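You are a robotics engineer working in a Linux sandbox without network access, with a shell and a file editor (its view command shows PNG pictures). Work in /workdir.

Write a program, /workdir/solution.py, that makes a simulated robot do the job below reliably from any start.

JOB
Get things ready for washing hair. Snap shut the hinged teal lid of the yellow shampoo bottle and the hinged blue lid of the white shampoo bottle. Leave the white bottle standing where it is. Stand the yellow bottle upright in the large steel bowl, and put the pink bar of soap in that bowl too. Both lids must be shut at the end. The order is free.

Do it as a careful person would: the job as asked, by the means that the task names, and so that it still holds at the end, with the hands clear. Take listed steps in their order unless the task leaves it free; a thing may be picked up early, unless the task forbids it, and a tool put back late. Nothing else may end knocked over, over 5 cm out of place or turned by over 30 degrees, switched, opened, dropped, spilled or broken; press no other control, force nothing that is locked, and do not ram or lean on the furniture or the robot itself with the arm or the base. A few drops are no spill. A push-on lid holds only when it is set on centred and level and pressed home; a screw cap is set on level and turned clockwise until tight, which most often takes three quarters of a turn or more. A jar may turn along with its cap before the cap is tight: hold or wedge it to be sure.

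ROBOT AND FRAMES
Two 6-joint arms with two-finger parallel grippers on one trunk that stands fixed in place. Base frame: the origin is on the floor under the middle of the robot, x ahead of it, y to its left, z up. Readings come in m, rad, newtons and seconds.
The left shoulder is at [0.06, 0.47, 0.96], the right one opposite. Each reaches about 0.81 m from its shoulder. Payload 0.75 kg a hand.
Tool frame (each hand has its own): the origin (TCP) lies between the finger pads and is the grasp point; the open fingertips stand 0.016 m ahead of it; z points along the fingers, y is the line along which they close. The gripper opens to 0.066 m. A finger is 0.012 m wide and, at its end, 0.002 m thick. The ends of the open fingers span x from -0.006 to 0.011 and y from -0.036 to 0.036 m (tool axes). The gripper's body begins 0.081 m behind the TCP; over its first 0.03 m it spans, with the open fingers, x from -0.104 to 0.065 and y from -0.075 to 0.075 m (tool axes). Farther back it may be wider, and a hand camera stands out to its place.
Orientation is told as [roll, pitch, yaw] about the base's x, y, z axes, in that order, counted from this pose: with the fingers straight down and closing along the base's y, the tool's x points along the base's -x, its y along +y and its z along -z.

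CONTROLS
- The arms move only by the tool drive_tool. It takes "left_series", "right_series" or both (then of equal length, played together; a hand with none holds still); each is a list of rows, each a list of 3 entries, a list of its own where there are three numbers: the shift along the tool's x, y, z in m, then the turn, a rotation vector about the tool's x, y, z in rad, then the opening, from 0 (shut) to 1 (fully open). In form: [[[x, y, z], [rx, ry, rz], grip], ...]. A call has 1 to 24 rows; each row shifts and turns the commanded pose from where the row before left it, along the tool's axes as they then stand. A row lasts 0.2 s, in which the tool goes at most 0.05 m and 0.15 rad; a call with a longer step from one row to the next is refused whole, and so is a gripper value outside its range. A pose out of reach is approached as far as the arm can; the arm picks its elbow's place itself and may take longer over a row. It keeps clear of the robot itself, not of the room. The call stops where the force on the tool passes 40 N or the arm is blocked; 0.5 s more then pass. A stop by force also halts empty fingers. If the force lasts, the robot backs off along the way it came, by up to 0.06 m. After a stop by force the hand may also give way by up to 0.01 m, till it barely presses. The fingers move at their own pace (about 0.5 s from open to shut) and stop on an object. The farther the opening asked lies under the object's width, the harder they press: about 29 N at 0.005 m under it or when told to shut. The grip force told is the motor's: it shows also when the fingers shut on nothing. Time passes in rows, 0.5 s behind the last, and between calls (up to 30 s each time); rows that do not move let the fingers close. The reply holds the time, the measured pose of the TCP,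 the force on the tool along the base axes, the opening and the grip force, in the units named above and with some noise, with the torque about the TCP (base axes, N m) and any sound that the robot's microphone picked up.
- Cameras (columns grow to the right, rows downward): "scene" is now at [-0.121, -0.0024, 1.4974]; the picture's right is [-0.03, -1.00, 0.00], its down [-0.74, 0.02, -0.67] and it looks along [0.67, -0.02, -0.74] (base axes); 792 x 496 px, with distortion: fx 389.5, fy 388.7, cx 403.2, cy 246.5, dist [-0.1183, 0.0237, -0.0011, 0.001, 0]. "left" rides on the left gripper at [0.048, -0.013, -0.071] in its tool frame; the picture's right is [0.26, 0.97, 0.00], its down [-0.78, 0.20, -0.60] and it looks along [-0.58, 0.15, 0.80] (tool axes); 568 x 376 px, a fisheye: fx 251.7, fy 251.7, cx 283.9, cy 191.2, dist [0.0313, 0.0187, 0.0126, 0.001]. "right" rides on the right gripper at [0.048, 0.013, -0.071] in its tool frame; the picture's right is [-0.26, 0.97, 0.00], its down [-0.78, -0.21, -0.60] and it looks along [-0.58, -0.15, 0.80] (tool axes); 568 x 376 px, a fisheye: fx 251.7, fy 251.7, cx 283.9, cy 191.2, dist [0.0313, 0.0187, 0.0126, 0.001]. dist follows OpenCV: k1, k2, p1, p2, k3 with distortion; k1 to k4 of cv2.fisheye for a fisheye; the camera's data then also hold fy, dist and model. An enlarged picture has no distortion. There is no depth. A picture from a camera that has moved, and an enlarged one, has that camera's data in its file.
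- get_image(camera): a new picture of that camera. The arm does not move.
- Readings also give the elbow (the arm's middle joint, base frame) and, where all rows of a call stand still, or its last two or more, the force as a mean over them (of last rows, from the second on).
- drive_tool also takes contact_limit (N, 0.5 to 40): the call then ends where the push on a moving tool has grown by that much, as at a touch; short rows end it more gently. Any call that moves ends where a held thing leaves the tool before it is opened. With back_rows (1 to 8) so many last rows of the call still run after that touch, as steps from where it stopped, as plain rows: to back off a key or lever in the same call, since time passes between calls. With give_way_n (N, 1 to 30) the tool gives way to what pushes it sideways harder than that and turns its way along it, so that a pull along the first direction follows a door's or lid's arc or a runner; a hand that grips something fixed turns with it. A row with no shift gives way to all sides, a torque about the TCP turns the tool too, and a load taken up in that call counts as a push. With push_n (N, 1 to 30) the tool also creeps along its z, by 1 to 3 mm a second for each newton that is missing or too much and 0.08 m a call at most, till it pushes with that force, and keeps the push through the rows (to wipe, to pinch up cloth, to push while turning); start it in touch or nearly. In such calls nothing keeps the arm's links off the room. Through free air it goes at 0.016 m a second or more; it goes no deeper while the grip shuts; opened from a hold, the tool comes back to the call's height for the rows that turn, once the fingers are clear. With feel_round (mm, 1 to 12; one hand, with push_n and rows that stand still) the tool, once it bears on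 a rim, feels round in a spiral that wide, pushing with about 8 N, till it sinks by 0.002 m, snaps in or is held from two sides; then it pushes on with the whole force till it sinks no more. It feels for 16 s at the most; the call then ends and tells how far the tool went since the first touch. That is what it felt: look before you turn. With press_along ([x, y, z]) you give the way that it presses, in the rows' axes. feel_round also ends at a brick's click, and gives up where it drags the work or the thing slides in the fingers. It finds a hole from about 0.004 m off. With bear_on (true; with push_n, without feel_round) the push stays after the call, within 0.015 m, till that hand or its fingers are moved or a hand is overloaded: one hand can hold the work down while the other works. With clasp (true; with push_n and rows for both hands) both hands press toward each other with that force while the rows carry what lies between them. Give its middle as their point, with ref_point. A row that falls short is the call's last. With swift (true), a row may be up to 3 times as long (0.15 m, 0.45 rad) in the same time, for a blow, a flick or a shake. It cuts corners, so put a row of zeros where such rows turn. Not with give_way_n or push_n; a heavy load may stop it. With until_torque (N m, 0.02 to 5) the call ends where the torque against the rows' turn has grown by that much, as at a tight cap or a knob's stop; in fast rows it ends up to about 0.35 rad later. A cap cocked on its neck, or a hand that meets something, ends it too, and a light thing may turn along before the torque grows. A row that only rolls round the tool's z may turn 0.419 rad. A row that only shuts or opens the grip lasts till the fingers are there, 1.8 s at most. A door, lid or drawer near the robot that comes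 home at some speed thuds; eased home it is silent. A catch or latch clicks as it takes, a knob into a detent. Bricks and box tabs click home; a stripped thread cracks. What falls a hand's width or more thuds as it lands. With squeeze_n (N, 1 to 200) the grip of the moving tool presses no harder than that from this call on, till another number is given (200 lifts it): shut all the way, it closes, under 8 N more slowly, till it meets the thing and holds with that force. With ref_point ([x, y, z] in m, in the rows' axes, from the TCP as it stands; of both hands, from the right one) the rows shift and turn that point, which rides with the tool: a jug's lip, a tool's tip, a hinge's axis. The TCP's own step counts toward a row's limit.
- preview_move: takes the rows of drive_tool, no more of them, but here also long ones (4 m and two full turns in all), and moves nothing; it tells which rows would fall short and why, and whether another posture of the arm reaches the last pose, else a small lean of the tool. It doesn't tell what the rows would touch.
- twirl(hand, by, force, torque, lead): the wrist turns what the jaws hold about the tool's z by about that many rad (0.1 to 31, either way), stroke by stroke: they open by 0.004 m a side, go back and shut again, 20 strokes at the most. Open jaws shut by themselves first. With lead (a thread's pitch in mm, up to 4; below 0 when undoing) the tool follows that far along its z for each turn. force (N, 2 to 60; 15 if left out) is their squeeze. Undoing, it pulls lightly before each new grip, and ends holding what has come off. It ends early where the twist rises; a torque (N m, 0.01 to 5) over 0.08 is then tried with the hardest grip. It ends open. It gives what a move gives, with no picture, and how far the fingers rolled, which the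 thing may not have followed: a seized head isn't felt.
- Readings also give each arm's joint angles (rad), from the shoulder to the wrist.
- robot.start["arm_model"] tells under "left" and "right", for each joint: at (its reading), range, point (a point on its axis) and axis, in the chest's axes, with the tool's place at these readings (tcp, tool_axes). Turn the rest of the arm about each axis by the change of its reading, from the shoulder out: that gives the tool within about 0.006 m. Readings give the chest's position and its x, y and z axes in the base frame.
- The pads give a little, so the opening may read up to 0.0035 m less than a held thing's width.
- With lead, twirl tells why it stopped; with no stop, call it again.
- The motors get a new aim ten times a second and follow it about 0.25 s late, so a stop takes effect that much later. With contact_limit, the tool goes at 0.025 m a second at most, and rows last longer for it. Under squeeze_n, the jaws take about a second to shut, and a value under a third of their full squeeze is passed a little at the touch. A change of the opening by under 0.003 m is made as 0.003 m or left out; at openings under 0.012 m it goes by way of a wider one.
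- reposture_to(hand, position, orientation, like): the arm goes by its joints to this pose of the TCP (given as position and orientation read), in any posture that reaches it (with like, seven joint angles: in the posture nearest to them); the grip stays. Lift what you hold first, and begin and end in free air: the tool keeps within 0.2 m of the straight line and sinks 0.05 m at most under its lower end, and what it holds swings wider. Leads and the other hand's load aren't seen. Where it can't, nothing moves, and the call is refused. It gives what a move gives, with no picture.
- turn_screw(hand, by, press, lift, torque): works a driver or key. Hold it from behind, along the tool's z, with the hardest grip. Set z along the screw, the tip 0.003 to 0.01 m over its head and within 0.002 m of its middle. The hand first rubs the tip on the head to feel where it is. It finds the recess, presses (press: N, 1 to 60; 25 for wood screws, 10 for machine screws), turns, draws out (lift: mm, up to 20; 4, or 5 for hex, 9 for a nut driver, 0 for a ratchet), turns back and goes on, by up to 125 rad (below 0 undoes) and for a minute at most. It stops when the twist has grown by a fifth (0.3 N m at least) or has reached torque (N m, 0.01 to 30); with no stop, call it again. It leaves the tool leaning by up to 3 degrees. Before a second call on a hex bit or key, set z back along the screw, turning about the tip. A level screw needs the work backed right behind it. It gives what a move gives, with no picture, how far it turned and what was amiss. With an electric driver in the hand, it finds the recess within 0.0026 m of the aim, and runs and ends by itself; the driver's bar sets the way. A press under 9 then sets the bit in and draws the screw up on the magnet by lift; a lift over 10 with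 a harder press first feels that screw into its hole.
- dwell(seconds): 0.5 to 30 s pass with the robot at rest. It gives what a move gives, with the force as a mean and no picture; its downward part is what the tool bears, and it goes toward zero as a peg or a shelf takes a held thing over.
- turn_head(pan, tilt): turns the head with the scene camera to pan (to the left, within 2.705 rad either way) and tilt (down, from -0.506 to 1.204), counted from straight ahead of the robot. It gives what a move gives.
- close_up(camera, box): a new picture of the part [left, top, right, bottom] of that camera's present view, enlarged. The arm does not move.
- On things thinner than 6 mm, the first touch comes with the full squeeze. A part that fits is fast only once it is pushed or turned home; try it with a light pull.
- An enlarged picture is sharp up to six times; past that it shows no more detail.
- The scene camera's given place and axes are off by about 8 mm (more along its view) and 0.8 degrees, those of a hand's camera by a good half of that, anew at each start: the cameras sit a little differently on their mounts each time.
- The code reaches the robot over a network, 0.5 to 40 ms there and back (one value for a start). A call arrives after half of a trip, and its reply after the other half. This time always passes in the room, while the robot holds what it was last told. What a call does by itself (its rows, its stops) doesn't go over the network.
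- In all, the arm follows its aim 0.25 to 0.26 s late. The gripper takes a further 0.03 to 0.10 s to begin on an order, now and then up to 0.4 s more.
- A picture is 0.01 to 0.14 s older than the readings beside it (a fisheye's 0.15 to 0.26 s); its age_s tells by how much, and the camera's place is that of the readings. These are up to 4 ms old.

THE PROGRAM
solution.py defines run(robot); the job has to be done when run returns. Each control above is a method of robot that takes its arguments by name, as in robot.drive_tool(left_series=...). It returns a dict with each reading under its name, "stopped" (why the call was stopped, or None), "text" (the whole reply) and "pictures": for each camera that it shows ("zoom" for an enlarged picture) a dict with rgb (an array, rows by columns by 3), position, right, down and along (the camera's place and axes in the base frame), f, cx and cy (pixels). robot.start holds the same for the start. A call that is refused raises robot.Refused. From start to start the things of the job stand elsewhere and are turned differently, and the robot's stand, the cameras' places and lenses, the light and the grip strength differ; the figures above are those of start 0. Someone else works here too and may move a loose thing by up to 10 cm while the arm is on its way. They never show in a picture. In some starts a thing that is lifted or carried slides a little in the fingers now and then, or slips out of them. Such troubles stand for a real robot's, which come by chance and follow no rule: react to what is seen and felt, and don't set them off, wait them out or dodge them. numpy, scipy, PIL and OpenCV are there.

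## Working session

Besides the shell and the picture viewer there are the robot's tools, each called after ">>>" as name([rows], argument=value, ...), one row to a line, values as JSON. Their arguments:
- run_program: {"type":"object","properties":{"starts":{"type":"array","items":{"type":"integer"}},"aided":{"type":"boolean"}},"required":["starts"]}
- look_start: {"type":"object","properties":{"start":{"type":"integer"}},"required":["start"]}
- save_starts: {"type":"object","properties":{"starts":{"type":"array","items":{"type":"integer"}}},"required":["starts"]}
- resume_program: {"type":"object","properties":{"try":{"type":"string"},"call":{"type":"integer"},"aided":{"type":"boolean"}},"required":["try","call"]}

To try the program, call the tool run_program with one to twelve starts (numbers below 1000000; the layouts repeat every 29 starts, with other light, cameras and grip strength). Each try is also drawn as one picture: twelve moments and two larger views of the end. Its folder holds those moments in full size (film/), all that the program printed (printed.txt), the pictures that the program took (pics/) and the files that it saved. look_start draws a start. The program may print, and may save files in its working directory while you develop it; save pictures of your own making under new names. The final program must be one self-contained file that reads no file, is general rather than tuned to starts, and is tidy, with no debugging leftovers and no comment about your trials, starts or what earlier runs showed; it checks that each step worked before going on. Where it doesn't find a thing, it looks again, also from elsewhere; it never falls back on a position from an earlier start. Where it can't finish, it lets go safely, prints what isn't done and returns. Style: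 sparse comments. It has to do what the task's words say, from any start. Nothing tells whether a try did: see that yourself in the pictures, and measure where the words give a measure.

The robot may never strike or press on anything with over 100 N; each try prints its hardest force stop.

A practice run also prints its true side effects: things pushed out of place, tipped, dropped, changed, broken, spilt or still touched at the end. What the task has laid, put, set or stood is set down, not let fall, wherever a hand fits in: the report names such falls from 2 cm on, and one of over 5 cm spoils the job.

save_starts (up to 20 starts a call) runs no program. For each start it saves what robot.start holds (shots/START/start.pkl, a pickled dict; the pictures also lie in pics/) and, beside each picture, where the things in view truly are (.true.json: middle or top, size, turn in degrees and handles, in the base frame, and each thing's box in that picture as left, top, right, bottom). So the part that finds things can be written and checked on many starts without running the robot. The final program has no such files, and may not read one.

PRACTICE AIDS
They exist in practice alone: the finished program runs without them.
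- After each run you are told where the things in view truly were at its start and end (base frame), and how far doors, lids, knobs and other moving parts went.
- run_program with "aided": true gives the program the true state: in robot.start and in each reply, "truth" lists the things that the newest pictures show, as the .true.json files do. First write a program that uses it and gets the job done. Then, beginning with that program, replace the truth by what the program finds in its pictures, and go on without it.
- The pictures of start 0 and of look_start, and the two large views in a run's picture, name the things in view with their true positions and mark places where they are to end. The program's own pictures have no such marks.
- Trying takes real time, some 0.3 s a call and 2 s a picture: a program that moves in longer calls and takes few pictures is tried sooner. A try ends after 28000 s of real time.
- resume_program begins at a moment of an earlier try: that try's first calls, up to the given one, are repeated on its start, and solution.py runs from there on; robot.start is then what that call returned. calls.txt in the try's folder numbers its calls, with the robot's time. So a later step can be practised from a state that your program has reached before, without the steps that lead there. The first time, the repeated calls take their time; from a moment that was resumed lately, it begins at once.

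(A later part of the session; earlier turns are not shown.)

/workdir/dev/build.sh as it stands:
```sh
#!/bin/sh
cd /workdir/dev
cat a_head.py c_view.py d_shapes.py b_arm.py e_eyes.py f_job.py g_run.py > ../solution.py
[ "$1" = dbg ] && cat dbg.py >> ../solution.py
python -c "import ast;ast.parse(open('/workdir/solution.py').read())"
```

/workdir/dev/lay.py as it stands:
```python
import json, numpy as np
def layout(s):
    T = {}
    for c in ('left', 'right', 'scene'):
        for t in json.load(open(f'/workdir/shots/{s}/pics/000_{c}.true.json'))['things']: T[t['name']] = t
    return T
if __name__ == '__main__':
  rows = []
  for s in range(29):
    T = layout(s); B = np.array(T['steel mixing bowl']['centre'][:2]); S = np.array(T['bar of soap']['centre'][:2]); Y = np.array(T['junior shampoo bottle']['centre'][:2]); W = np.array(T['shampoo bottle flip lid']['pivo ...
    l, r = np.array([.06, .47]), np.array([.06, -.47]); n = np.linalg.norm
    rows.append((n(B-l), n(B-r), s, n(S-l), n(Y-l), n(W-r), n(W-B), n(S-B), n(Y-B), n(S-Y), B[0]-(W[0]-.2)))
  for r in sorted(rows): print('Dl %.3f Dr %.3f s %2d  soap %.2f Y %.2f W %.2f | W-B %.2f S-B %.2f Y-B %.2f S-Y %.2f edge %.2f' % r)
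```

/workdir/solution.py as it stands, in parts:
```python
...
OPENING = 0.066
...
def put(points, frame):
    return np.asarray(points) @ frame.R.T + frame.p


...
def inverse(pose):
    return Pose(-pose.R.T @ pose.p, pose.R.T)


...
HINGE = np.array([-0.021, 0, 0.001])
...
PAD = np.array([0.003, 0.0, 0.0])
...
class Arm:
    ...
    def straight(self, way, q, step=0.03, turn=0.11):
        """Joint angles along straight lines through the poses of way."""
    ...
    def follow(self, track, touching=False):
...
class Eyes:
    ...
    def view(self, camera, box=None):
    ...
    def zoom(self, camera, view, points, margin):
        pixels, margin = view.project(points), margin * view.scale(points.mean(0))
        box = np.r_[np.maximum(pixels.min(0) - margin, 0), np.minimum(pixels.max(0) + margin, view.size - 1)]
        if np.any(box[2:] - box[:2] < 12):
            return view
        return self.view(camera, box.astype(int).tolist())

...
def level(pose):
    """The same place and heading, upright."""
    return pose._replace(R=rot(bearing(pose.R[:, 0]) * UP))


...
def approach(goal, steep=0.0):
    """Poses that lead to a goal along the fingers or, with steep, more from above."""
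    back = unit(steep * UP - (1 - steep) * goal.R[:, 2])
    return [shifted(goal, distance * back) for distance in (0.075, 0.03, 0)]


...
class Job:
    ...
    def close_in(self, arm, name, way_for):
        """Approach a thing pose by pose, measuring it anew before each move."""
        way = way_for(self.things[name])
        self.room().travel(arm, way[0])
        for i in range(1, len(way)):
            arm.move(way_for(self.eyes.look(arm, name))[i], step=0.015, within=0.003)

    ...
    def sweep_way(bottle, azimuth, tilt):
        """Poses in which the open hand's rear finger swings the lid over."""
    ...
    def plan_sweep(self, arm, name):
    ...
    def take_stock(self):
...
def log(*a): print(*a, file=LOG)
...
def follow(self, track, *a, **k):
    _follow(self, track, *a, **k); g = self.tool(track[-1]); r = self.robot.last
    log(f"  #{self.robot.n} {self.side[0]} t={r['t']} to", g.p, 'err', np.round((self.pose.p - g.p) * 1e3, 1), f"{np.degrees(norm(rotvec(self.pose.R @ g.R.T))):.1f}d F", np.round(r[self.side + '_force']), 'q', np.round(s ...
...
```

```bash
cd /workdir/dev; cat dbg.py offline.py mont.py t_bottle.py t_plan.py; cat ../runs/018_start2/log.txt | cut -c1-220 | head -70
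```

```text
import sys, pickle, time, traceback
np.set_printoptions(precision=3, suppress=True, linewidth=220)
TRUTH = {}
NAMES = {'soap': 'bar of soap', 'yellow bottle': 'junior shampoo bottle', 'white bottle': 'shampoo bottle', 'bowl': 'steel mixing bowl'}
LOG = open('log.txt', 'w', buffering=1) if __name__ != '__main__' else sys.stdout
def log(*a): print(*a, file=LOG)
def note(rep):
    t = rep.get('truth')
    if isinstance(t, dict): t = t.get('things', t)
    if t is not None:
        TRUTH.clear(); TRUTH.update({x['name']: x for x in t})
    return rep
def tstate():
    out = []
    for k, n in NAMES.items():
        t = TRUTH.get(n); l = TRUTH.get(n + ' flip lid')
        if t: out.append((k, f"{k[0]}{t['centre']} y{t['yaw']:.0f} t{t['tilt']}"))
        if l: out.append((k + 'l', f"{k[0]}lid {l['now']}"))
    new = [v for k, v in out if SHOWN.get(k) != v]; SHOWN.update(out)
    return ' '.join(new)
SHOWN = {}
class Spy:
    def __init__(self, robot): self.r = robot; self.start = note(robot.start); self.Refused = robot.Refused; self.last = robot.start; self.n = 0
    def __getattr__(self, k):
        f = getattr(self.r, k)
        def g(*a, **kw):
            rep = note(f(*a, **kw)); self.n += 1
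            if 'left_force' in rep: self.last = rep
            if rep.get('stopped') or rep.get('heard'): log(f'  !! call {self.n}', rep.get('stopped'), rep.get('heard'), self.last['left_force'], self.last['right_force'])
            return rep
        return g
_follow = Arm.follow
def follow(self, track, *a, **k):
    _follow(self, track, *a, **k); g = self.tool(track[-1]); r = self.robot.last
    log(f"  #{self.robot.n} {self.side[0]} t={r['t']} to", g.p, 'err', np.round((self.pose.p - g.p) * 1e3, 1), f"{np.degrees(norm(rotvec(self.pose.R @ g.R.T))):.1f}d F", np.round(r[self.side + '_force']), 'q', np.round(self.q[2:], 2), 'dq %.2f' % np.abs(self.q - track[-1]).max(), 'op', self.opening, tstate())
Arm.follow = follow
_set_grip = Arm.set_grip
def set_grip(self, g):
    _set_grip(self, g); log(f'  #{self.robot.n} grip', g, self.opening, self.robot.last[self.side + '_grip_force'], tstate())
Arm.set_grip = set_grip
_nudge = Arm.nudge
def nudge(self, by):
    _nudge(self, by); log(f'  #{self.robot.n} nudge', self.pose.p * 1e3, np.round(self.robot.last[self.side + '_force']), tstate())
Arm.nudge = nudge
def true_pose(name):
    t = TRUTH.get(NAMES[name]); l = TRUTH.get(NAMES[name] + ' flip lid')
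    if l:
        ax = unit(l['axis']); u = unit(np.cross(UP, ax)); return np.array(l['pivot']) + .021 * u - .001 * UP, bearing(u), l['now']
    if t and name == 'soap': return np.array(t['centre']), np.radians(t['yaw']), 0
    if t and name != 'bowl': return np.array(t['centre']) + .098 * UP, np.radians(t['yaw'] - 90), None
_fit = fit; COUNT = [0]
def fit(view, name, guesses, slack):
    t0 = time.time(); pose, q = _fit(view, name, guesses, slack); COUNT[0] += 1; tp = true_pose(name)
    if pose is None: log(f'  fit{COUNT[0]} {name}: nothing')
    else: log(f'  fit{COUNT[0]} {name} q={q:.2f} p', pose.p, f'yaw {np.degrees(bearing(pose.R[:, 0])):.0f} up', np.round(np.degrees(pose.R[:2, 2]), 1), f'lid {np.degrees(pose.lid):.0f} moved', np.round((pose.p - guesses[0].p) * 1e3, 1), *(('| err', np.round((pose.p - tp[0]) * 1e3, 1), f'{np.degrees(wrap(bearing(pose.R[:, 0]) - tp[1], np.pi)):.1f}d lid', tp[2]) if tp else ()), f'{time.time() - t0:.1f}s')
    ims = []
    for view in [view]:
        im = (np.clip(view.rgb, 0, 1) ** .7 * 255).astype(np.uint8)[:, :, ::-1].copy(); P = pose or guesses[0]
        for c in COLOURS_OF[name]:
            for part in parts(c, P): cv2.polylines(im, [cv2.convexHull((np.clip(view.project(part), -3e3, 3e3) * 16).astype(np.int32))], True, (0, 0, 255), 1, cv2.LINE_AA, 4)
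            pts = np.vstack(parts(c, P)); r = view.outline(c, pts.mean(0), .6 * norm(pts - pts.mean(0)).max() + slack[0])
            for u in view.project(view.position + r): cv2.circle(im, tuple(np.round(u).astype(int)), 1, (0, 255, 0), -1)
        ims.append(cv2.resize(im, (568, 376)))
    cv2.imwrite(f'fit{COUNT[0]:02d}.jpg', np.vstack(ims))
    return pose, q
def traced(cls, *names):
    for n in names:
        def wrap_(f, n=n):
            def g(self, *a, **k):
                t0 = time.time(); log(f'> {n}', *[x for x in a if isinstance(x, (str, int, float))])
                try: r = f(self, *a, **k)
                except Trouble as e: log(f'< {n} TROUBLE {e}'); raise
                if n.startswith(('plan', 'find_bowl')): log(f'< {n} {time.time() - t0:.1f}s', ' '.join(str(r).replace('array', '').replace('np.float64', '').split())[:260])
                return r
            return g
        setattr(cls, n, wrap_(getattr(cls, n)))
traced(Job, *[n for n, f in vars(Job).items() if callable(f) and not isinstance(f, staticmethod) and n not in ('__init__', 'room', 'nearer_arm', 'park', 'close_in', 'in_bowl', 'undone', 'other', 'plan_lay', 'plan_takeover', 'check_hold', 'plan_stand', 'stand_way', 'lay_way', 'lifted', 'withdraw', 'steps_left')])
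_align = View.align; SCORE = [0]
def align(self, *a, **k):
    r = _align(self, *a, **k); SCORE[0] = r[1]; return r
View.align = align
_survey = Eyes.survey
def survey(self, names):
    r = _survey(self, names); b = TRUTH.get(NAMES['bowl'])
    log('  survey: missing', r, 'score %.2f' % SCORE[0], 'shift', self.scene_shift, *(('bowl err', np.round((self.things['bowl'].p - b['centre'])[:2] * 1e3)) if b and 'bowl' in self.things else ()), tstate()); return r
Eyes.survey = survey
_run = run
def run(robot):
    try: _run(Spy(robot))
    except Exception as e: log(traceback.format_exc()); print('CRASH', repr(e))
import sys, pickle, time, types
sys.path.insert(0, '/workdir/dev')
for f in ('a_head', 'c_view', 'd_shapes', 'b_arm', 'e_eyes', 'f_job'): exec(open(f'/workdir/dev/{f}.py').read())
from lay import layout
np.set_printoptions(precision=3, suppress=True, linewidth=220)
def make(s):
    st = pickle.load(open(f'/workdir/shots/{s}/start.pkl', 'rb')); st['pictures'] = {}
    job = Job(types.SimpleNamespace(start=st)); T = layout(s)
    Yb, S = T['junior shampoo bottle'], T['bar of soap']
    job.things.update({'bowl': Pose(np.r_[T['steel mixing bowl']['centre'][:2], RIM], np.eye(3)),
        'white bottle': Pose(np.array(T['shampoo bottle flip lid']['pivot']) + [.021, 0, -.001], np.eye(3), 1.75),
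        'yellow bottle': Pose(np.r_[Yb['centre'][:2], 1.045], rot(np.radians(Yb['yaw'] - 90) * UP), 1.92),
        'soap': Pose(np.array(S['centre']), rot(np.radians(S['yaw']) * UP))})
    return job
import json, glob
def load(path):
    path = path.replace('.png', ''); d = json.load(open(path + '.json')); d['rgb'] = cv2.imread(path + '.png')[:, :, ::-1]; return d
import sys, numpy as np
from PIL import Image, ImageDraw
out, cols, w = sys.argv[1], int(sys.argv[2]), int(sys.argv[3])
ims = [Image.open(f).convert('RGB') for f in sys.argv[4:]]
ims = [i.resize((w, int(i.height * w / i.width)), Image.LANCZOS) for i in ims]
h = max(i.height for i in ims); rows = -(-len(ims) // cols)
M = Image.new('RGB', (cols * w, rows * h))
for k, (i, f) in enumerate(zip(ims, sys.argv[4:])):
    ImageDraw.Draw(i).text((3, 3), '/'.join(f.split('/')[1:]), fill=(255, 0, 0))
    M.paste(i, (k % cols * w, k // cols * h))
M.save(out)
exec(open('/workdir/dev/offline.py').read())
rows=[]
for s in (24,11,3,6,25,0,22,18):
    job = make(s); t0 = time.time(); bowl = job.things['bowl']; arm=job.left
    for n in ('white bottle','yellow bottle'): job.things[n]=job.things[n]._replace(lid=0)
    D=norm((bowl.p-arm.shoulder)[:2]); az=(job.right if D>.7 else arm).azimuth(bowl.p)
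    job.soap_in_bowl=Pose(.01*heading(az)-.106*UP, rot(az*UP)); job.things['soap']=shifted(job.soap_in_bowl,bowl.p)
    try:
        g=job.plan_bottle(arm); b=level(job.things['yellow bottle']); G=compose(b,g)
        c,plan=job.plan_stand(arm,inverse(g),job.room('yellow bottle'),approach(G)+[job.lifted(arm,G)]); way,shove=job.stand_way(arm,inverse(g),*plan)
        tr=np.array(arm.straight([G,job.lifted(arm,G)]+way,arm.posture(approach(G)[0])))
        rows.append((D,f'{s:2d} D {D:.3f} swing {np.degrees(wrap(bearing(G.R[:,2])-arm.azimuth(b.p))):.0f} tilt {np.degrees(np.arccos(-G.R[2,2])):.0f} q {tr[0,3:].round(1)} | c {c:.2f} sw {np.degrees(plan[0]):.0f} shove {shove*1e3:.0f} in {norm((way[0].p-way[3].p)[:2])*1e3:.0f} q {tr[-1,3:].round(1)} min q5 {np.abs(tr[:,4]).min():.2f} max dq4 {np.abs(np.diff(tr[:,3])).max():.2f} st {max(arm.stretch(arm.tool(q)) for q in tr):.3f} {time.time()-t0:.1f}s'))
    except Trouble as t: rows.append((D, f'{s} D {D} {t}'))
for r in sorted(rows): print(r[1])
exec(open('/workdir/dev/offline.py').read())
for s in range(29):
    job = make(s); out = []; t0 = time.time()
    for name in ('white bottle', 'yellow bottle'):
        arm = job.nearer_arm(name); b = job.things[name]
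        try:
            az, tilt = job.plan_sweep(arm, name); R = job.plan_press(arm, name)
            out.append('swing %4.0f off %4.0f tilt %.0f q5 %5.2f press %.0f' % (*np.degrees([wrap(az - arm.azimuth(b.p)), wrap(az - bearing(b.R[:, 0])), tilt]), arm.posture(job.sweep_way(b, az, tilt)[0])[4], np.degrees(np.arccos(-R[2, 2]))))
        except Trouble as t: out.append(str(t))
    print(s, ' | '.join(out), '%.1fs' % (time.time() - t0))
> take_stock
  #2 l t=3.2 to [0.25 0.52 1.2 ] err [-2.  -0.6  0.4] 0.7d F [ 1. -2. -9.] q [ 1.51  0.    2.06 -0.26] dq 0.01 op 0.066 s[0.358, 0.247, 0.865] y-94 t0 y[0.527, 0.245, 0.947] y-76 t0 ylid 110.0 w[0.48, -0.29, 0.947] y90 t
  #3 r t=5.1 to [ 0.25 -0.52  1.2 ] err [-0.1 -0.6  0.2] 0.1d F [  2.   2. -10.] q [ 1.5   0.    2.06 -0.26] dq 0.00 op 0.066 
  fit1 white bottle q=1.00 p [ 0.481 -0.287  1.045] yaw -0 up [0.2 0.1] lid 101 moved [10.1  1.2 -0.6] | err [0.8 2.9 0.4] -0.5d lid 100.0 0.3s
  fit2 yellow bottle q=0.99 p [0.536 0.246 1.044] yaw -166 up [-0.1 -0.1] lid 110 moved [-52.2 -17.   -1.9] | err [ 9.2  1.1 -0.9] -0.0d lid 110.0 0.5s
  fit3 soap q=1.00 p [0.365 0.248 0.867] yaw 87 up [ 3.8 -2.2] lid 0 moved [3.6 1.2 0.1] | err [7.1 1.  2.1] 1.0d lid 0 0.1s
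  survey: missing [] score 0.82 shift [ 0.     0.    -0.002] bowl err [5. 1.] 
> shut white bottle
> sweep white bottle
> plan_sweep white bottle
< plan_sweep 0.4s ((0.060657137850285314), (0.9599310885968813))
  #9 r t=12.0 to [ 0.353 -0.324  1.114] err [-0.3  1.4 -2.1] 0.2d F [9. 8. 6.] q [ 2.2  -0.81  0.89  1.05] dq 0.01 op 0.066 
  fit4 white bottle q=0.96 p [ 0.477 -0.285  1.045] yaw 2 up [0.6 2.8] lid 100 moved [-3.4  2.4 -0.4] | err [-2.6  5.3 -0. ] 1.9d lid 100.0 0.0s
  #11 r t=13.7 to [ 0.387 -0.322  1.087] err [-0.1 -1.4 -0.1] 0.2d F [-2.  1.  8.] q [ 2.22 -0.83  0.73  1.07] dq 0.01 op 0.066 
  fit5 white bottle q=0.81 p [ 0.478 -0.286  1.044] yaw 3 up [1.6 3.5] lid 99 moved [ 0.8 -1.3 -1.1] | err [-1.9  4.  -1.1] 2.6d lid 100.0 0.0s
  #13 r t=15.1 to [ 0.412 -0.322  1.069] err [-0.4 -0.2  1. ] 0.1d F [-10.  -5.  -4.] q [ 2.21 -0.86  0.62  1.11] dq 0.00 op 0.066 
  #14 r t=18.2 to [ 0.474 -0.319  1.078] err [-0.1  1.3 -0.4] 0.5d F [-12.  -4.  -3.] q [ 2.02 -0.75  0.55  0.94] dq 0.01 op 0.066 wlid 10.8
  #15 r t=19.6 to [ 0.453 -0.319  1.122] err [0.2 0.1 0.3] 0.4d F [ 2.  0. -9.] q [ 1.95 -0.63  0.69  0.8 ] dq 0.02 op 0.066 
> press white bottle 0.036
> plan_press white bottle
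< plan_press 0.1s [[-0.83 -0.403 0.387] [-0.365 0.915 0.17 ] [-0.423 0. -0.906]]
  #16 r t=23.2 to [ 0.484 -0.285  1.123] err [ 0.6 -1.4  2.2] 0.3d F [-13.  -5.  -8.] q [ 1.32 -0.    1.3  -0.  ] dq 0.00 op 0.066 
  fit6 white bottle q=1.00 p [ 0.48  -0.291  1.044] yaw 3 up [1.1 2. ] lid 12 moved [ 2.3 -4.8  0. ] | err [-0.6 -0.8 -1.1] 2.6d lid 10.8 0.0s
  #18 r t=25.0 to [ 0.487 -0.29   1.095] err [-0.   0.7 -3.1] 0.2d F [17.  8.  8.] q [ 1.44  0.01  1.19 -0.02] dq 0.01 op 0.0 
  #19 r t=26.1 to [ 0.487 -0.29   1.095] err [-0.6 -0.5  1.4] 0.3d F [ 1.  2. -9.] q [ 1.43  0.01  1.21 -0.03] dq 0.01 op 0.0 
  fit7 white bottle q=1.00 p [ 0.48  -0.291  1.046] yaw 3 up [1.3 2. ] lid 13 moved [-0.8 -0.   1.6] | err [-1.4 -0.9  0.5] 2.8d lid 10.8 0.0s
  #21 r t=27.8 to [ 0.496 -0.29   1.081] err [ 0.1 -0.6 -0.2] 0.3d F [2. 1. 7.] q [ 1.45  0.01  1.16 -0.03] dq 0.00 op 0.0 wlid 9.1
  #22 nudge [ 496.9 -290.1 1077.7] [ 5.  2. 11.] wlid 4.7
  #23 nudge [ 498.7 -289.7 1077.3] [10.  4. 16.] w[0.481, -0.29, 0.948] y90 t1 wlid 4.1
  #24 nudge [ 498.2 -289.9 1077. ] [12.  4. 21.] w[0.481, -0.29, 0.947] y90 t1 wlid 3.7
  #25 nudge [ 497.4 -290.3 1076.8] [12.  5. 22.] w[0.481, -0.29, 0.947] y90 t0 wlid 3.5
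  #26 nudge [ 497.6 -290.3 1076.6] [11.  3. 25.] wlid 3.4
  !! call 27 None click [1.5, -0.1, -0.9] [11.2, 2.8, 25.2]
  #27 nudge [ 497.4 -290.3 1074.5] [11.  3. 25.] w[0.48, -0.29, 0.947] y90 t0 wlid 0.1
  #28 r t=33.9 to [ 0.486 -0.29   1.125] err [ 0.3  0.8 -0.3] 0.2d F [-16.  -8. -12.] q [ 1.32  0.01  1.3  -0.02] dq 0.00 op 0.0 wlid -0.0
  #29 grip 1.0 0.0658 0.0 
> take_stock
  #30 r t=38.8 to [ 0.25 -0.52  1.2 ] err [-0.1 -1.2 -0.8] 0.2d F [11. -1. 11.] q [ 1.5  -0.    2.06 -0.26] dq 0.01 op 0.0658 
  fit8 white bottle q=1.00 p [ 0.481 -0.287  1.045] yaw 3 up [1.1 1.6] lid 3 moved [ 1.5  3.8 -0.5] | err [1.  2.9 0. ] 2.9d lid -0.0 0.0s
  fit9 yellow bottle q=0.99 p [0.536 0.246 1.044] yaw -165 up [-0. -0.] lid 114 moved [-0.1  0.  -0.2] | err [ 9.1  1.1 -1.1] 0.1d lid 110.0 0.1s
  fit10 soap q=1.00 p [0.365 0.248 0.867] yaw 87 up [ 4.1 -2.6] lid 0 moved [-0.3 -0.2  0.2] | err [6.8 0.9 2.3] 1.3d lid 0 0.0s
  survey: missing [] score 0.81 shift [-0.001 -0.004 -0.003] bowl err [ 4. -2.] 
> shut yellow bottle
> sweep yellow bottle
> plan_sweep yellow bottle
< plan_sweep 0.1s ((-1.6697734645043854), (1.1519173063162575))
  #36 l t=44.6 to [0.567 0.332 1.106] err [ 3.1  2.3 -4.2] 0.7d F [-21.  -1.  -5.] q [ 0.85  1.16  1.77 -1.24] dq 0.01 op 0.066 
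  fit11 yellow bottle q=0.91 p [0.518 0.242 1.027] yaw -171 up [-1.7 -0.6] lid 113 moved [-16.4  -0.1 -16.4] | err [ -8.7  -2.7 -17.5] -5.0d lid 110.0 0.1s
  #38 l t=46.7 to [0.547 0.285 1.072] err [-0.5  0.1 -1.6] 0.3d F [24.  0.  2.] q [ 1.14  1.14  1.61 -1.37] dq 0.01 op 0.066 
  fit12 yellow bottle q=0.84 p [0.519 0.24  1.031] yaw -173 up [ 0.4 -2.2] lid 111 moved [ 1.  -1.7  3.5] | err [ -7.7  -4.5 -14. ] -7.8d lid 110.0 0.0s
  #40 l t=48.3 to [0.546 0.252 1.063] err [0.9 0.3 0.4] 0.3d F [4. 2. 6.] q [ 1.14  1.15  1.55 -1.36] dq 0.01 op 0.066 
  #41 l t=51.6 to [0.484 0.245 1.072] err [-0.4 -1.2  1.6] 0.2d F [20. -1.  2.] q [ 1.48  1.17  1.47 -1.45] dq 0.00 op 0.066 y[0.509, 0.241, 0.949] y-76 t11 ylid 93.9
  #42 l t=53.0 to [0.486 0.267 1.114] err [ 1.   2.7 -0.2] 0.2d F [-0. -1. -8.] q [ 1.38  1.15  1.58 -1.35] dq 0.01 op 0.066 y[0.539, 0.248, 0.948] y-76 t7 ylid 93.5
> press yellow bottle 0.036
> plan_press yellow bottle
< plan_press 0.1s [[-0.81 0.448 0.378] [ 0.406 0.894 -0.189] [-0.423 0. -0.906]]
  #43 l t=57.0 to [0.515 0.239 1.11 ] err [-0.2 -3.6  3.3] 1.2d F [-1.  1.  4.] q [ 1.14 -0.01  1.3   0.01] dq 0.02 op 0.066 y[0.527, 0.245, 0.947] y-76 t0
  fit13 yellow bottle q=0.96 p [0.529 0.251 1.04 ] yaw -165 up [ 0.4 -3.9] lid -43 moved [ 9.9 10.6  9.1] | err [ 2.2  6.1 -4.9] 1.0d lid 93.5 0.1s
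  #45 l t=58.6 to [0.525 0.249 1.091] err [-1.8 -0.4 -4.6] 1.1d F [-4.  0.  2.] q [ 1.2   0.02  1.27 -0.03] dq 0.01 op 0.0 
  #46 l t=59.8 to [0.525 0.249 1.091] err [1.4 2.2 3.5] 0.7d F [ 4. -2. -4.] q [ 1.18  0.    1.26 -0.02] dq 0.01 op 0.0 
  #47 l t=60.9 to [0.525 0.249 1.091] err [-0.9  0.6 -0.7] 0.3d F [19. -9.  8.] q [ 1.2   0.01  1.26 -0.03] dq 0.00 op 0.0 
  fit14 yellow bottle q=0.74 p [0.528 0.249 1.039] yaw -165 up [ 0.3 -3.8] lid -43 moved [-0.5 -1.6 -1.2] | err [ 1.7  4.5 -6.2] 0.6d lid 93.5 0.0s
  #49 l t=62.5 to [0.515 0.245 1.074] err [-1.1 -1.7 -0.9] 0.2d F [19. -8.  7.] q [ 1.3   0.    1.18 -0.01] dq 0.00 op 0.0 
  #50 nudge [ 514.   243.  1069.8] [18. -9.  7.] 
  #51 nudge [ 513.6  243.1 1065. ] [ 19. -10.   7.] 
  #52 nudge [ 514.   243.7 1062. ] [ 17. -10.   7.] 
  #53 nudge [ 514.1  243.7 1059. ] [18. -9.  7.] 
  #54 nudge [ 514.4  243.8 1059. ] [ 16. -10.   9.] 
  #55 nudge [ 514.4  243.9 1059. ] [16. -8. 11.] 
  #56 nudge [ 514.3  243.9 1058.9] [13. -8. 12.] 
```

```bash
cd /workdir/dev; cat > x_sweep.py <<'EOF'

def _run(robot):
    job = Job(robot); robot.turn_head(pan=0, tilt=0.8); job.take_stock()
    name = 'yellow bottle'; arm = job.left
    plan = job.plan_sweep(arm, name)
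    job.close_in(arm, name, lambda bottle: approach(job.sweep_way(bottle, *plan)[0]))
    track = arm.straight(job.sweep_way(job.things[name], *plan)[1:], arm.q, 0.006)
    b = job.things[name]
    for i, q in enumerate(track):
        arm.follow([q], touching=True)
        tip = put(PAD + [0, OPENING / 2, 0.016], arm.pose)
        log('   tip in hinge frame', np.round((put(tip, inverse(level(b))) - HINGE) * 1e3, 1))
        if i % 2 == 1:
            job.eyes.view('left')
            v = job.eyes.view('scene'); job.eyes.zoom('scene', v, np.array([b.p]), 0.07)
EOF
./build.sh dbg; cat x_sweep.py >> ../solution.py; grep -n "lid" ../shots/2/pics/*scene*.true.json | head -3 | cut -c1-600; ls ../shots/2 ../shots/2/pics
```

```text
1:{"time_s": 0.0, "things": [{"name": "shampoo bottle flip lid", "centre": [0.452, -0.29, 1.066], "handles": [[0.452, -0.29, 1.088]], "moves": "turns", "axis": [0.0, -1.0, 0.0], "pivot": [0.459, -0.29, 1.046], "now": 100.0, "shut_open": [0.0, 150.0], "box": [563, 162, 590, 184]}, {"name": "junior shampoo bottle flip lid", "centre": [0.558, 0.253, 1.064], "handles": [[0.561, 0.254, 1.086]], "moves": "turns", "axis": [-0.25, 0.97, 0.0], "pivot": [0.547, 0.25, 1.046], "now": 110.0, "shut_open": [0.0, 150.0], "box": [245, 124, 269, 151]}, {"name": "junior shampoo bottle", "centre": [0.527, 0.245, 
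../shots/2:
pics
start.pkl

../shots/2/pics:
000_left.json
000_left.png
000_left.true.json
000_right.json
000_right.png
000_right.true.json
000_scene.json
000_scene.png
000_scene.true.json
```

>>> run_program(starts=[2], aided=true)

```text
start 2: the program ran to its end; ended at 28 s after 43 calls; force stops 0; side effects: shampoo lid is still touched; picture: runs/019_start2/film.png
truly, at the start (base frame, m): shampoo bottle flip lid middle [0.452, -0.29, 1.066], turned to 100.0 degrees (shut 0.0, open 150.0); junior shampoo bottle flip lid middle [0.558, 0.253, 1.064], turned to 110.0 degrees (shut 0.0, open 150.0); junior shampoo bottle middle [0.527, 0.245, 0.947], turned -76.0 degrees; steel mixing bowl middle [0.422, -0.066, 0.912], turned 176.0 degrees; bar of soap middle [0.358, 0.247, 0.865], turned -94.0 degrees; shampoo bottle middle [0.48, -0.29, 0.947], turned 90.0 degrees; bottle cap middle [0.675, 0.39, 0.94], turned -72.0 degrees; left bulb wall of the serum bottle middle [0.641, 0.663, 0.948], slid to -0.0 (shut 0.0, open 0.004); right bulb wall of the serum bottle middle [0.639, 0.667, 0.948], slid to -0.0 (shut 0.0, open 0.004)
truly, at the end (base frame, m): shampoo bottle flip lid middle [0.452, -0.29, 1.066], turned to 100.0 degrees (shut 0.0, open 150.0); junior shampoo bottle flip lid middle [0.513, 0.243, 1.07], turned to 88.8 degrees (shut 0.0, open 150.0); junior shampoo bottle middle [0.51, 0.241, 0.949], turned -76.0 degrees; steel mixing bowl middle [0.422, -0.066, 0.912], turned 176.0 degrees; bar of soap middle [0.358, 0.247, 0.865], turned -94.0 degrees; bottle cap middle [0.675, 0.39, 0.94], turned -72.0 degrees; vanilla extract bottle middle [0.675, 0.39, 0.897], turned -72.0 degrees; left table drawer middle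 [0.508, 0.3, 0.751], slid to 0.0 (shut 0.0, open 0.32); bottle cap middle [0.768, 0.057, 0.946], turned -80.0 degrees; lavender oil bottle middle [0.768, 0.057, 0.91], turned -80.0 degrees; rosemary oil bottle middle [0.73, 0.48, 0.889], turned -78.0 degrees; small mixing bowl middle [0.703, -0.002, 0.886], turned -90.0 degrees; bottle cap middle [0.82, 0.073, 0.946], turned 22.0 degrees; bottle cap middle [0.695, 0.565, 0.925], turned -65.0 degrees; funnel middle [0.664, -0.104, 0.963], turned -100.0 degrees; jojoba oil bottle middle [0.82, 0.073, 0.909], turned 22.0 degrees
truly, parts that move: shampoo bottle flip lid turns from 0 (shut) to 150 (open) degrees: 100 at the start, 100 to 100 on the way, 100 at the end; junior shampoo bottle flip lid turns from 0 (shut) to 150 (open) degrees: 110 at the start, 88.8 to 110 on the way, 88.8 at the end; left bulb wall of the serum bottle slides from 0 (shut) to 4 (open) mm: -0 at the start, -0 to -0 on the way, -0 at the end; right bulb wall of the serum bottle slides from 0 (shut) to 4 (open) mm: -0 at the start, -0 to -0 on the way, -0 at the end; left table drawer slides from 0 (shut) to 320 (open) mm: 0 at the start, 0 to 0 on the way, 0 at the end
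```

```bash
cd /workdir; grep -v "^>" runs/019_start2/log.txt | tail -36 | sed 's/err.*op 0.066//' | cut -c1-200; ls runs/019_start2/pics | grep png | tr '\n' ' '
```

```text
  #2 l t=3.1 to [0.25 0.52 1.2 ]  s[0.358, 0.247, 0.865] y-94 t0 y[0.527, 0.245, 0.947] y-76 t0 ylid 110.0 w[0.48, -0.29, 0.947] y90 t0 wlid 100.0 b[0.422, -0.066, 0.912] y176 t0
  #3 r t=5.1 to [ 0.25 -0.52  1.2 ]  
  fit1 white bottle q=1.00 p [ 0.481 -0.287  1.045] yaw -0 up [0.2 0.1] lid 101 moved [10.   1.3 -0.6] | err [0.8 2.9 0.4] -0.5d lid 100.0 0.3s
  fit2 yellow bottle q=0.99 p [0.536 0.246 1.044] yaw -166 up [-0.1 -0.1] lid 110 moved [-52.2 -17.   -1.9] | err [ 9.2  1.1 -0.9] -0.0d lid 110.0 0.5s
  fit3 soap q=1.00 p [0.365 0.248 0.867] yaw 87 up [ 3.8 -2.2] lid 0 moved [3.6 1.2 0.1] | err [7.1 1.  2.1] 1.0d lid 0 0.1s
  survey: missing [] score 0.82 shift [ 0.     0.    -0.002] bowl err [5. 1.] 
< plan_sweep 0.1s ((-1.6620822093651053), (1.1519173063162575))
  #9 l t=11.8 to [0.568 0.335 1.106]  
  fit4 yellow bottle q=0.88 p [0.518 0.242 1.027] yaw -171 up [-3.2 -0.5] lid 115 moved [-18.1  -3.9 -17. ] | err [ -8.9  -2.8 -17.9] -5.1d lid 110.0 0.0s
  #11 l t=13.9 to [0.547 0.284 1.071]  
  fit5 yellow bottle q=0.88 p [0.519 0.24  1.031] yaw -172 up [ 0.8 -1.9] lid 111 moved [ 1.1 -2.   4.2] | err [ -7.9  -4.8 -13.7] -6.3d lid 110.0 0.0s
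  #13 l t=15.5 to [0.546 0.254 1.063]  
  #14 l t=16.5 to [0.539 0.252 1.066]  
   tip in hinge frame [-29.4   6.8  14.9]
  #15 l t=17.4 to [0.534 0.251 1.068]  
   tip in hinge frame [-25.5   6.6  17.4]
  #19 l t=18.6 to [0.529 0.251 1.071]  
   tip in hinge frame [-20.4   6.3  21. ]
  #20 l t=19.5 to [0.525 0.25  1.074]  ylid 103.9
   tip in hinge frame [-15.8   6.   23.5]
  #24 l t=20.7 to [0.52  0.25  1.076]  ylid 89.2
   tip in hinge frame [-10.8   4.9  26.5]
  #25 l t=21.6 to [0.515 0.249 1.077]  y[0.524, 0.244, 0.948] y-76 t2 ylid 88.8
   tip in hinge frame [-4.8  6.  27.4]
  #29 l t=22.8 to [0.51  0.249 1.077]  y[0.522, 0.244, 0.948] y-76 t3
   tip in hinge frame [ 0.2  5.3 26.8]
  #30 l t=23.7 to [0.505 0.248 1.078]  y[0.52, 0.243, 0.948] y-76 t4
   tip in hinge frame [ 5.5  5.8 27.8]
  #34 l t=24.9 to [0.5   0.247 1.078]  y[0.518, 0.243, 0.948] y-76 t6
   tip in hinge frame [10.8  5.2 27.8]
  #35 l t=25.8 to [0.495 0.246 1.076]  y[0.515, 0.242, 0.949] y-76 t7
   tip in hinge frame [16.1  5.8 26.5]
  #39 l t=27.0 to [0.489 0.246 1.074]  y[0.513, 0.242, 0.949] y-76 t8
   tip in hinge frame [20.7  5.9 24.9]
  #40 l t=27.9 to [0.484 0.245 1.072]  y[0.51, 0.241, 0.949] y-76 t10
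   tip in hinge frame [26.3  5.7 23. ]
000_left.png 000_right.png 000_scene.png 005_scene.png 006_zoom.png 007_zoom.png 008_zoom.png 009_zoom.png 012_left.png 014_left.png 019_left.png 020_scene.png 021_zoom.png 024_left.png 025_scene.png 026_zoom.png 029_left.png 030_scene.png 031_zoom.png 034_left.png 035_scene.png 036_zoom.png 039_left.png 040_scene.png 041_zoom.png 044_left.png 045_scene.png 046_zoom.png 
```

```bash
cd /workdir; p=runs/019_start2/pics; python dev/mont.py m.png 3 520 $p/019_left.png $p/024_left.png $p/034_left.png $p/021_zoom.png $p/026_zoom.png $p/036_zoom.png
```

```text
(no output)
```

View /workdir/m.png

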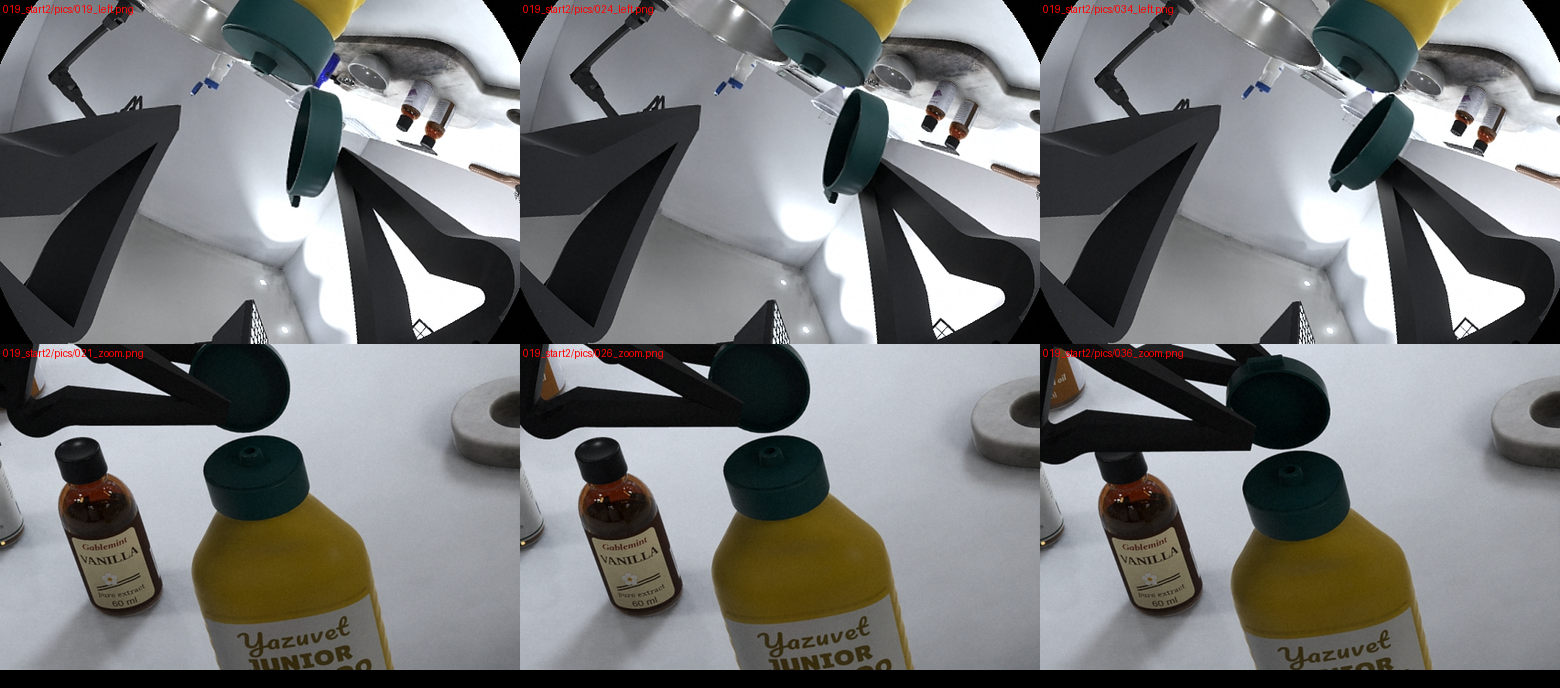

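```bash
cd /workdir; r=runs/018_start2; python dev/mont.py m.png 3 520 $r/fit13.jpg $r/fit14.jpg $r/fit06.jpg; grep -n "fit1[5-9]\|fit2[0-3]" $r/log.txt | cut -c1-170; grep -n "pics\|get_image\|close_up" $r/calls.txt | sed -n 1,30p | cut -c1-100
```

```text
84:  fit15 white bottle q=1.00 p [ 0.48  -0.291  1.045] yaw 3 up [0.9 1.2] lid 3 moved [ 0.1 -0.1 -0.4] | err [-0.3 -0.9 -0.3] 3.1d lid -0.0 0.0s
85:  fit16 yellow bottle q=0.64 p [0.537 0.243 1.042] yaw -168 up [0.4 0.1] lid -19 moved [ 8.4 -6.3  3.1] | err [10.1 -1.9 -3. ] -2.5d lid 93.5 0.1s
86:  fit17 soap q=1.00 p [0.363 0.244 0.867] yaw 87 up [ 4.2 -2.6] lid 0 moved [-0.3 -0.1  0.1] | err [ 5.1 -3.   2.4] 1.3d lid 0 0.0s
93:  fit18 yellow bottle q=0.65 p [0.529 0.251 1.04 ] yaw -164 up [ 1.2 -3.9] lid -35 moved [-3.1  5.  -1.8] | err [ 2.8  6.3 -4.9] 1.6d lid 93.5 0.0s
97:  fit19 yellow bottle q=0.76 p [0.529 0.249 1.039] yaw -165 up [ 0.8 -3.9] lid -41 moved [-0.7 -1.7 -0.8] | err [ 2.1  4.5 -5.6] 1.0d lid 93.5 0.1s
119:  fit20 white bottle q=1.00 p [ 0.476 -0.288  1.045] yaw 2 up [0.8 1. ] lid 3 moved [ 0.8 -0.4  0.2] | err [-3.7  1.8 -0.2] 2.4d lid -0.0 0.0s
120:  fit21 yellow bottle q=0.64 p [0.533 0.246 1.043] yaw -167 up [0.3 0.1] lid -19 moved [ 4.1 -3.2  3.3] | err [ 6.2  1.3 -2.4] -1.0d lid 93.5 0.1s
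121:  fit22 soap q=1.00 p [0.359 0.247 0.868] yaw 87 up [ 4.1 -2.7] lid 0 moved [0.4 0.2 0.3] | err [1.3 0.3 2.7] 1.5d lid 0 0.0s
128:  fit23 yellow bottle q=0.68 p [0.529 0.25  1.04 ] yaw -164 up [ 0.8 -3.8] lid -35 moved [-1.5  2.8 -2.5] | err [ 2.6  5.7 -4.9] 1.5d lid 93.5 0.1s
4:4 5.1 s get_image
5:5 5.6 s close_up
6:6 5.8 s close_up
7:7 6.2 s close_up
8:8 6.8 s close_up
10:10 12.1 s get_image
12:12 13.7 s get_image
17:17 23.2 s get_image
20:20 26.2 s get_image
31:31 38.8 s get_image
32:32 39.1 s close_up
33:33 39.3 s close_up
34:34 39.4 s close_up
35:35 39.6 s close_up
37:37 44.6 s get_image
39:39 46.7 s get_image
44:44 57.0 s get_image
48:48 60.9 s get_image
67:67 79.9 s get_image
68:68 80.3 s close_up
69:69 80.5 s close_up
70:70 80.6 s close_up
71:71 80.8 s close_up
73:73 84.5 s get_image
77:77 88.5 s get_image
96:96 107.7 s get_image
97:97 108.2 s close_up
98:98 108.4 s close_up
99:99 108.5 s close_up
100:100 108.7 s close_up
```

View /workdir/m.png

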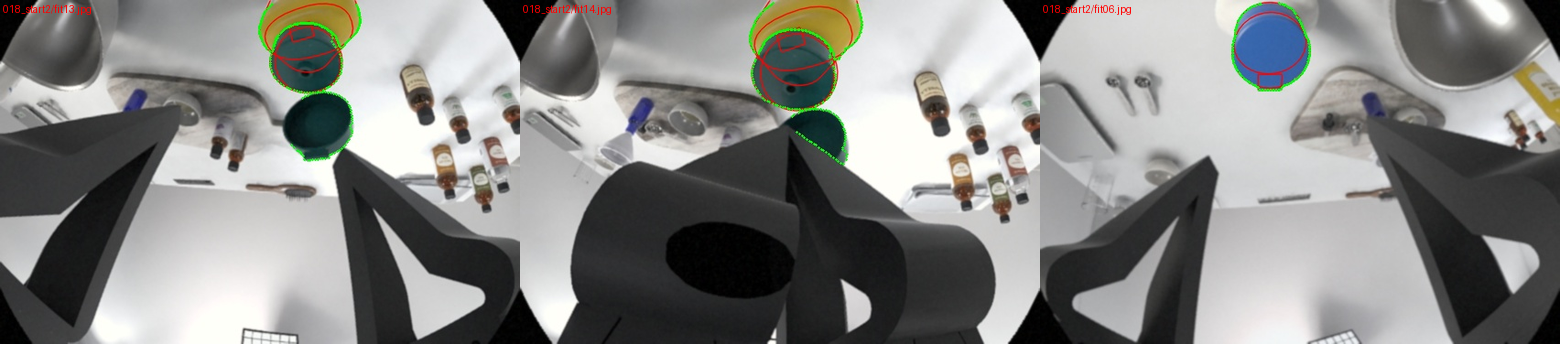

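```bash
cd /workdir; awk '/> take_bottle/{f=1} f' runs/018_start4/log.txt | cut -c1-230 | head -48
```

```text
> take_bottle
> plan_bottle
< plan_bottle 2.2s Pose(p=([0.001, 0.001, 0.001]), R=([[-0.409, -0.434, 0.803], [-0.197, 0.901, 0.387], [-0.891, 0. , -0.454]]), lid=0.0)
  #108 l t=147.8 to [0.609 0.277 1.083] err [ 3.  -1.2 -5.6] 0.2d F [6. 1. 4.] q [ 0.82  1.09  1.49 -1.46] dq 0.02 op 0.066 
  fit30 yellow bottle q=0.94 p [0.623 0.213 1.052] yaw -113 up [-2.2  2.8] lid -0 moved [8.1 2.  3.9] | err [3.2 0.7 6.9] -0.8d lid -0.0 0.0s
  #110 l t=149.2 to [0.622 0.239 1.066] err [-1.6  1.4 -1.4] 0.4d F [-33.   3.  -8.] q [ 0.67  1.08  1.49 -1.41] dq 0.02 op 0.066 
  fit31 yellow bottle q=0.97 p [0.622 0.213 1.051] yaw -112 up [-1.5  2.8] lid 4 moved [-1.6  0.1 -1.2] | err [1.6 0.8 5.8] 0.3d lid -0.0 0.0s
  #112 l t=150.8 to [0.622 0.212 1.051] err [ 0.1 -0.3  1.5] 0.4d F [32. -5.  6.] q [ 0.72  1.08  1.41 -1.43] dq 0.01 op 0.066 
> grasp yellow bottle
  #113 grip 0.0 0.0376 33.1 ylid 0.0
  #114 l t=153.7 to [0.622 0.212 1.073] err [ 0.   0.1 -8.6] 1.1d F [-35.   5. -12.] q [ 0.64  1.06  1.44 -1.36] dq 0.02 op 0.0376 y[0.619, 0.214, 0.959] y-22 t1
  fit32 yellow bottle q=0.95 p [0.621 0.217 1.061] yaw -116 up [-0.3  1. ] lid 4 moved [-0.5  3.2 -1.1] | err [0.9 4.1 5. ] -3.9d lid 0.0 0.0s
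  !! call 116 stopped in row 4 (left hand): the force on the tool passed its limit at 40 N (the readings are from after the stop); the commanded pose is now the measured one None [-33.8, 4.5, -12.2] [0.8, 0.9, 1.1]
< take_bottle TROUBLE the left arm was stopped: stopped in row 4 (left hand): the force on the tool passed its limit at 40 N (the readings are from after the stop); the commanded pose is now the measured one
> take_stock
  #117 l t=157.8 to [0.551 0.223 1.193] err [-0.6  1.3 -0.6] 0.8d F [29. -4.  9.] q [ 0.71  1.04  1.56 -1.16] dq 0.02 op 0.0376 y[0.548, 0.228, 1.087] y-21 t2
  survey: missing [] score 0.64 shift [ 0.005  0.004 -0.013] bowl err [3. 2.] y[0.548, 0.228, 1.088] y-21 t2
> stand_bottle
  #120 l t=162.4 to [ 0.492 -0.031  1.193] err [-2.9 -3.8  0.7] 0.5d F [-2.  3. -2.] q [ 0.66 -0.01  0.86  0.02] dq 0.03 op 0.0376 y[0.486, -0.032, 1.093] y16 t0 ylid -0.0
  fit33 yellow bottle q=0.82 p [ 0.487 -0.032  1.19 ] yaw -77 up [-0.2  0.2] lid 5 moved [ 0.8 -1.  -0.6] | err [ 0.1  1.3 -0.8] -2.4d lid -0.0 0.0s
  survey: missing [] score 0.56 shift [ 0.005  0.004 -0.013] bowl err [3. 2.] y[0.487, -0.033, 1.094] y16 t0 ylid 0.0
  fit34 yellow bottle q=0.96 p [ 0.487 -0.03   1.188] yaw -75 up [-1.7  0.3] lid 5 moved [-0.2  1.8 -2.4] | err [-0.1  3.1 -3.2] -0.5d lid 0.0 0.0s
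  #126 l t=165.7 to [ 0.504 -0.045  1.115] err [ 3.6  0.9 -5.2] 0.7d F [ 24. -26.   6.] q [0.91 0.02 0.63 0.02] dq 0.01 op 0.0376 y[0.499, -0.042, 1.009] y16 t2
  #127 l t=167.2 to [ 0.504 -0.045  1.088] err [-3.2 -1.   2. ] 0.8d F [ 21. -24.   4.] q [1.02 0.01 0.53 0.01] dq 0.01 op 0.0376 y[0.494, -0.043, 0.989] y15 t1
  !! call 128 stopped in row 13 (left hand): the force on the tool passed its limit at 40 N (the readings are from after the stop); the commanded pose is now the measured one None [-21.0, 24.5, -12.2] [-0.4, 0.9, 0.3]
< stand_bottle TROUBLE the left arm was stopped: stopped in row 13 (left hand): the force on the tool passed its limit at 40 N (the readings are from after the stop); the commanded pose is now the measured one
> take_stock
  !! call 129 stopped in row 3 (left hand): the force on the tool passed its limit at 40 N (the readings are from after the stop); the commanded pose is now the measured one None [-20.0, 24.9, -9.4] [0.9, 0.6, 0.4]
< take_stock TROUBLE the left arm was stopped: stopped in row 3 (left hand): the force on the tool passed its limit at 40 N (the readings are from after the stop); the commanded pose is now the measured one
> take_stock
  !! call 130 stopped in row 4 (left hand): the force on the tool passed its limit at 40 N (the readings are from after the stop); the commanded pose is now the measured one None [-19.3, 21.8, -9.8] [0.8, 1.0, 0.8]
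< take_stock TROUBLE the left arm was stopped: stopped in row 4 (left hand): the force on the tool passed its limit at 40 N (the readings are from after the stop); the commanded pose is now the measured one
> take_stock
  #131 l t=176.2 to [ 0.477 -0.02   1.196] err [-0.7  1.2 -3.6] 0.3d F [  2.  -3. -11.] q [0.75 0.   0.91 0.03] dq 0.05 op 0.0376 s[0.556, -0.114, 0.869] y-136 t169 y[0.467, -0.012, 1.092] y16 t5
  survey: missing [] score 0.57 shift [ 0.005  0.004 -0.013] bowl err [3. 1.] 
> stand_bottle
< stand_bottle TROUBLE there is no safe way to stand the yellow bottle in the bowl
> take_stock
  survey: missing [] score 0.55 shift [ 0.005  0.004 -0.013] bowl err [3. 1.] y[0.467, -0.012, 1.093] y16 t4
> stand_bottle
< stand_bottle TROUBLE there is no safe way to stand the yellow bottle in the bowl
> take_stock
  survey: missing [] score 0.55 shift [ 0.005  0.004 -0.013] bowl err [3. 2.] 
> stand_bottle
< stand_bottle TROUBLE there is no safe way to stand the yellow bottle in the bowl
> take_stock
  survey: missing [] score 0.55 shift [ 0.005  0.004 -0.013] bowl err [3. 2.] y[0.467, -0.012, 1.094] y16 t4
> stand_bottle
```

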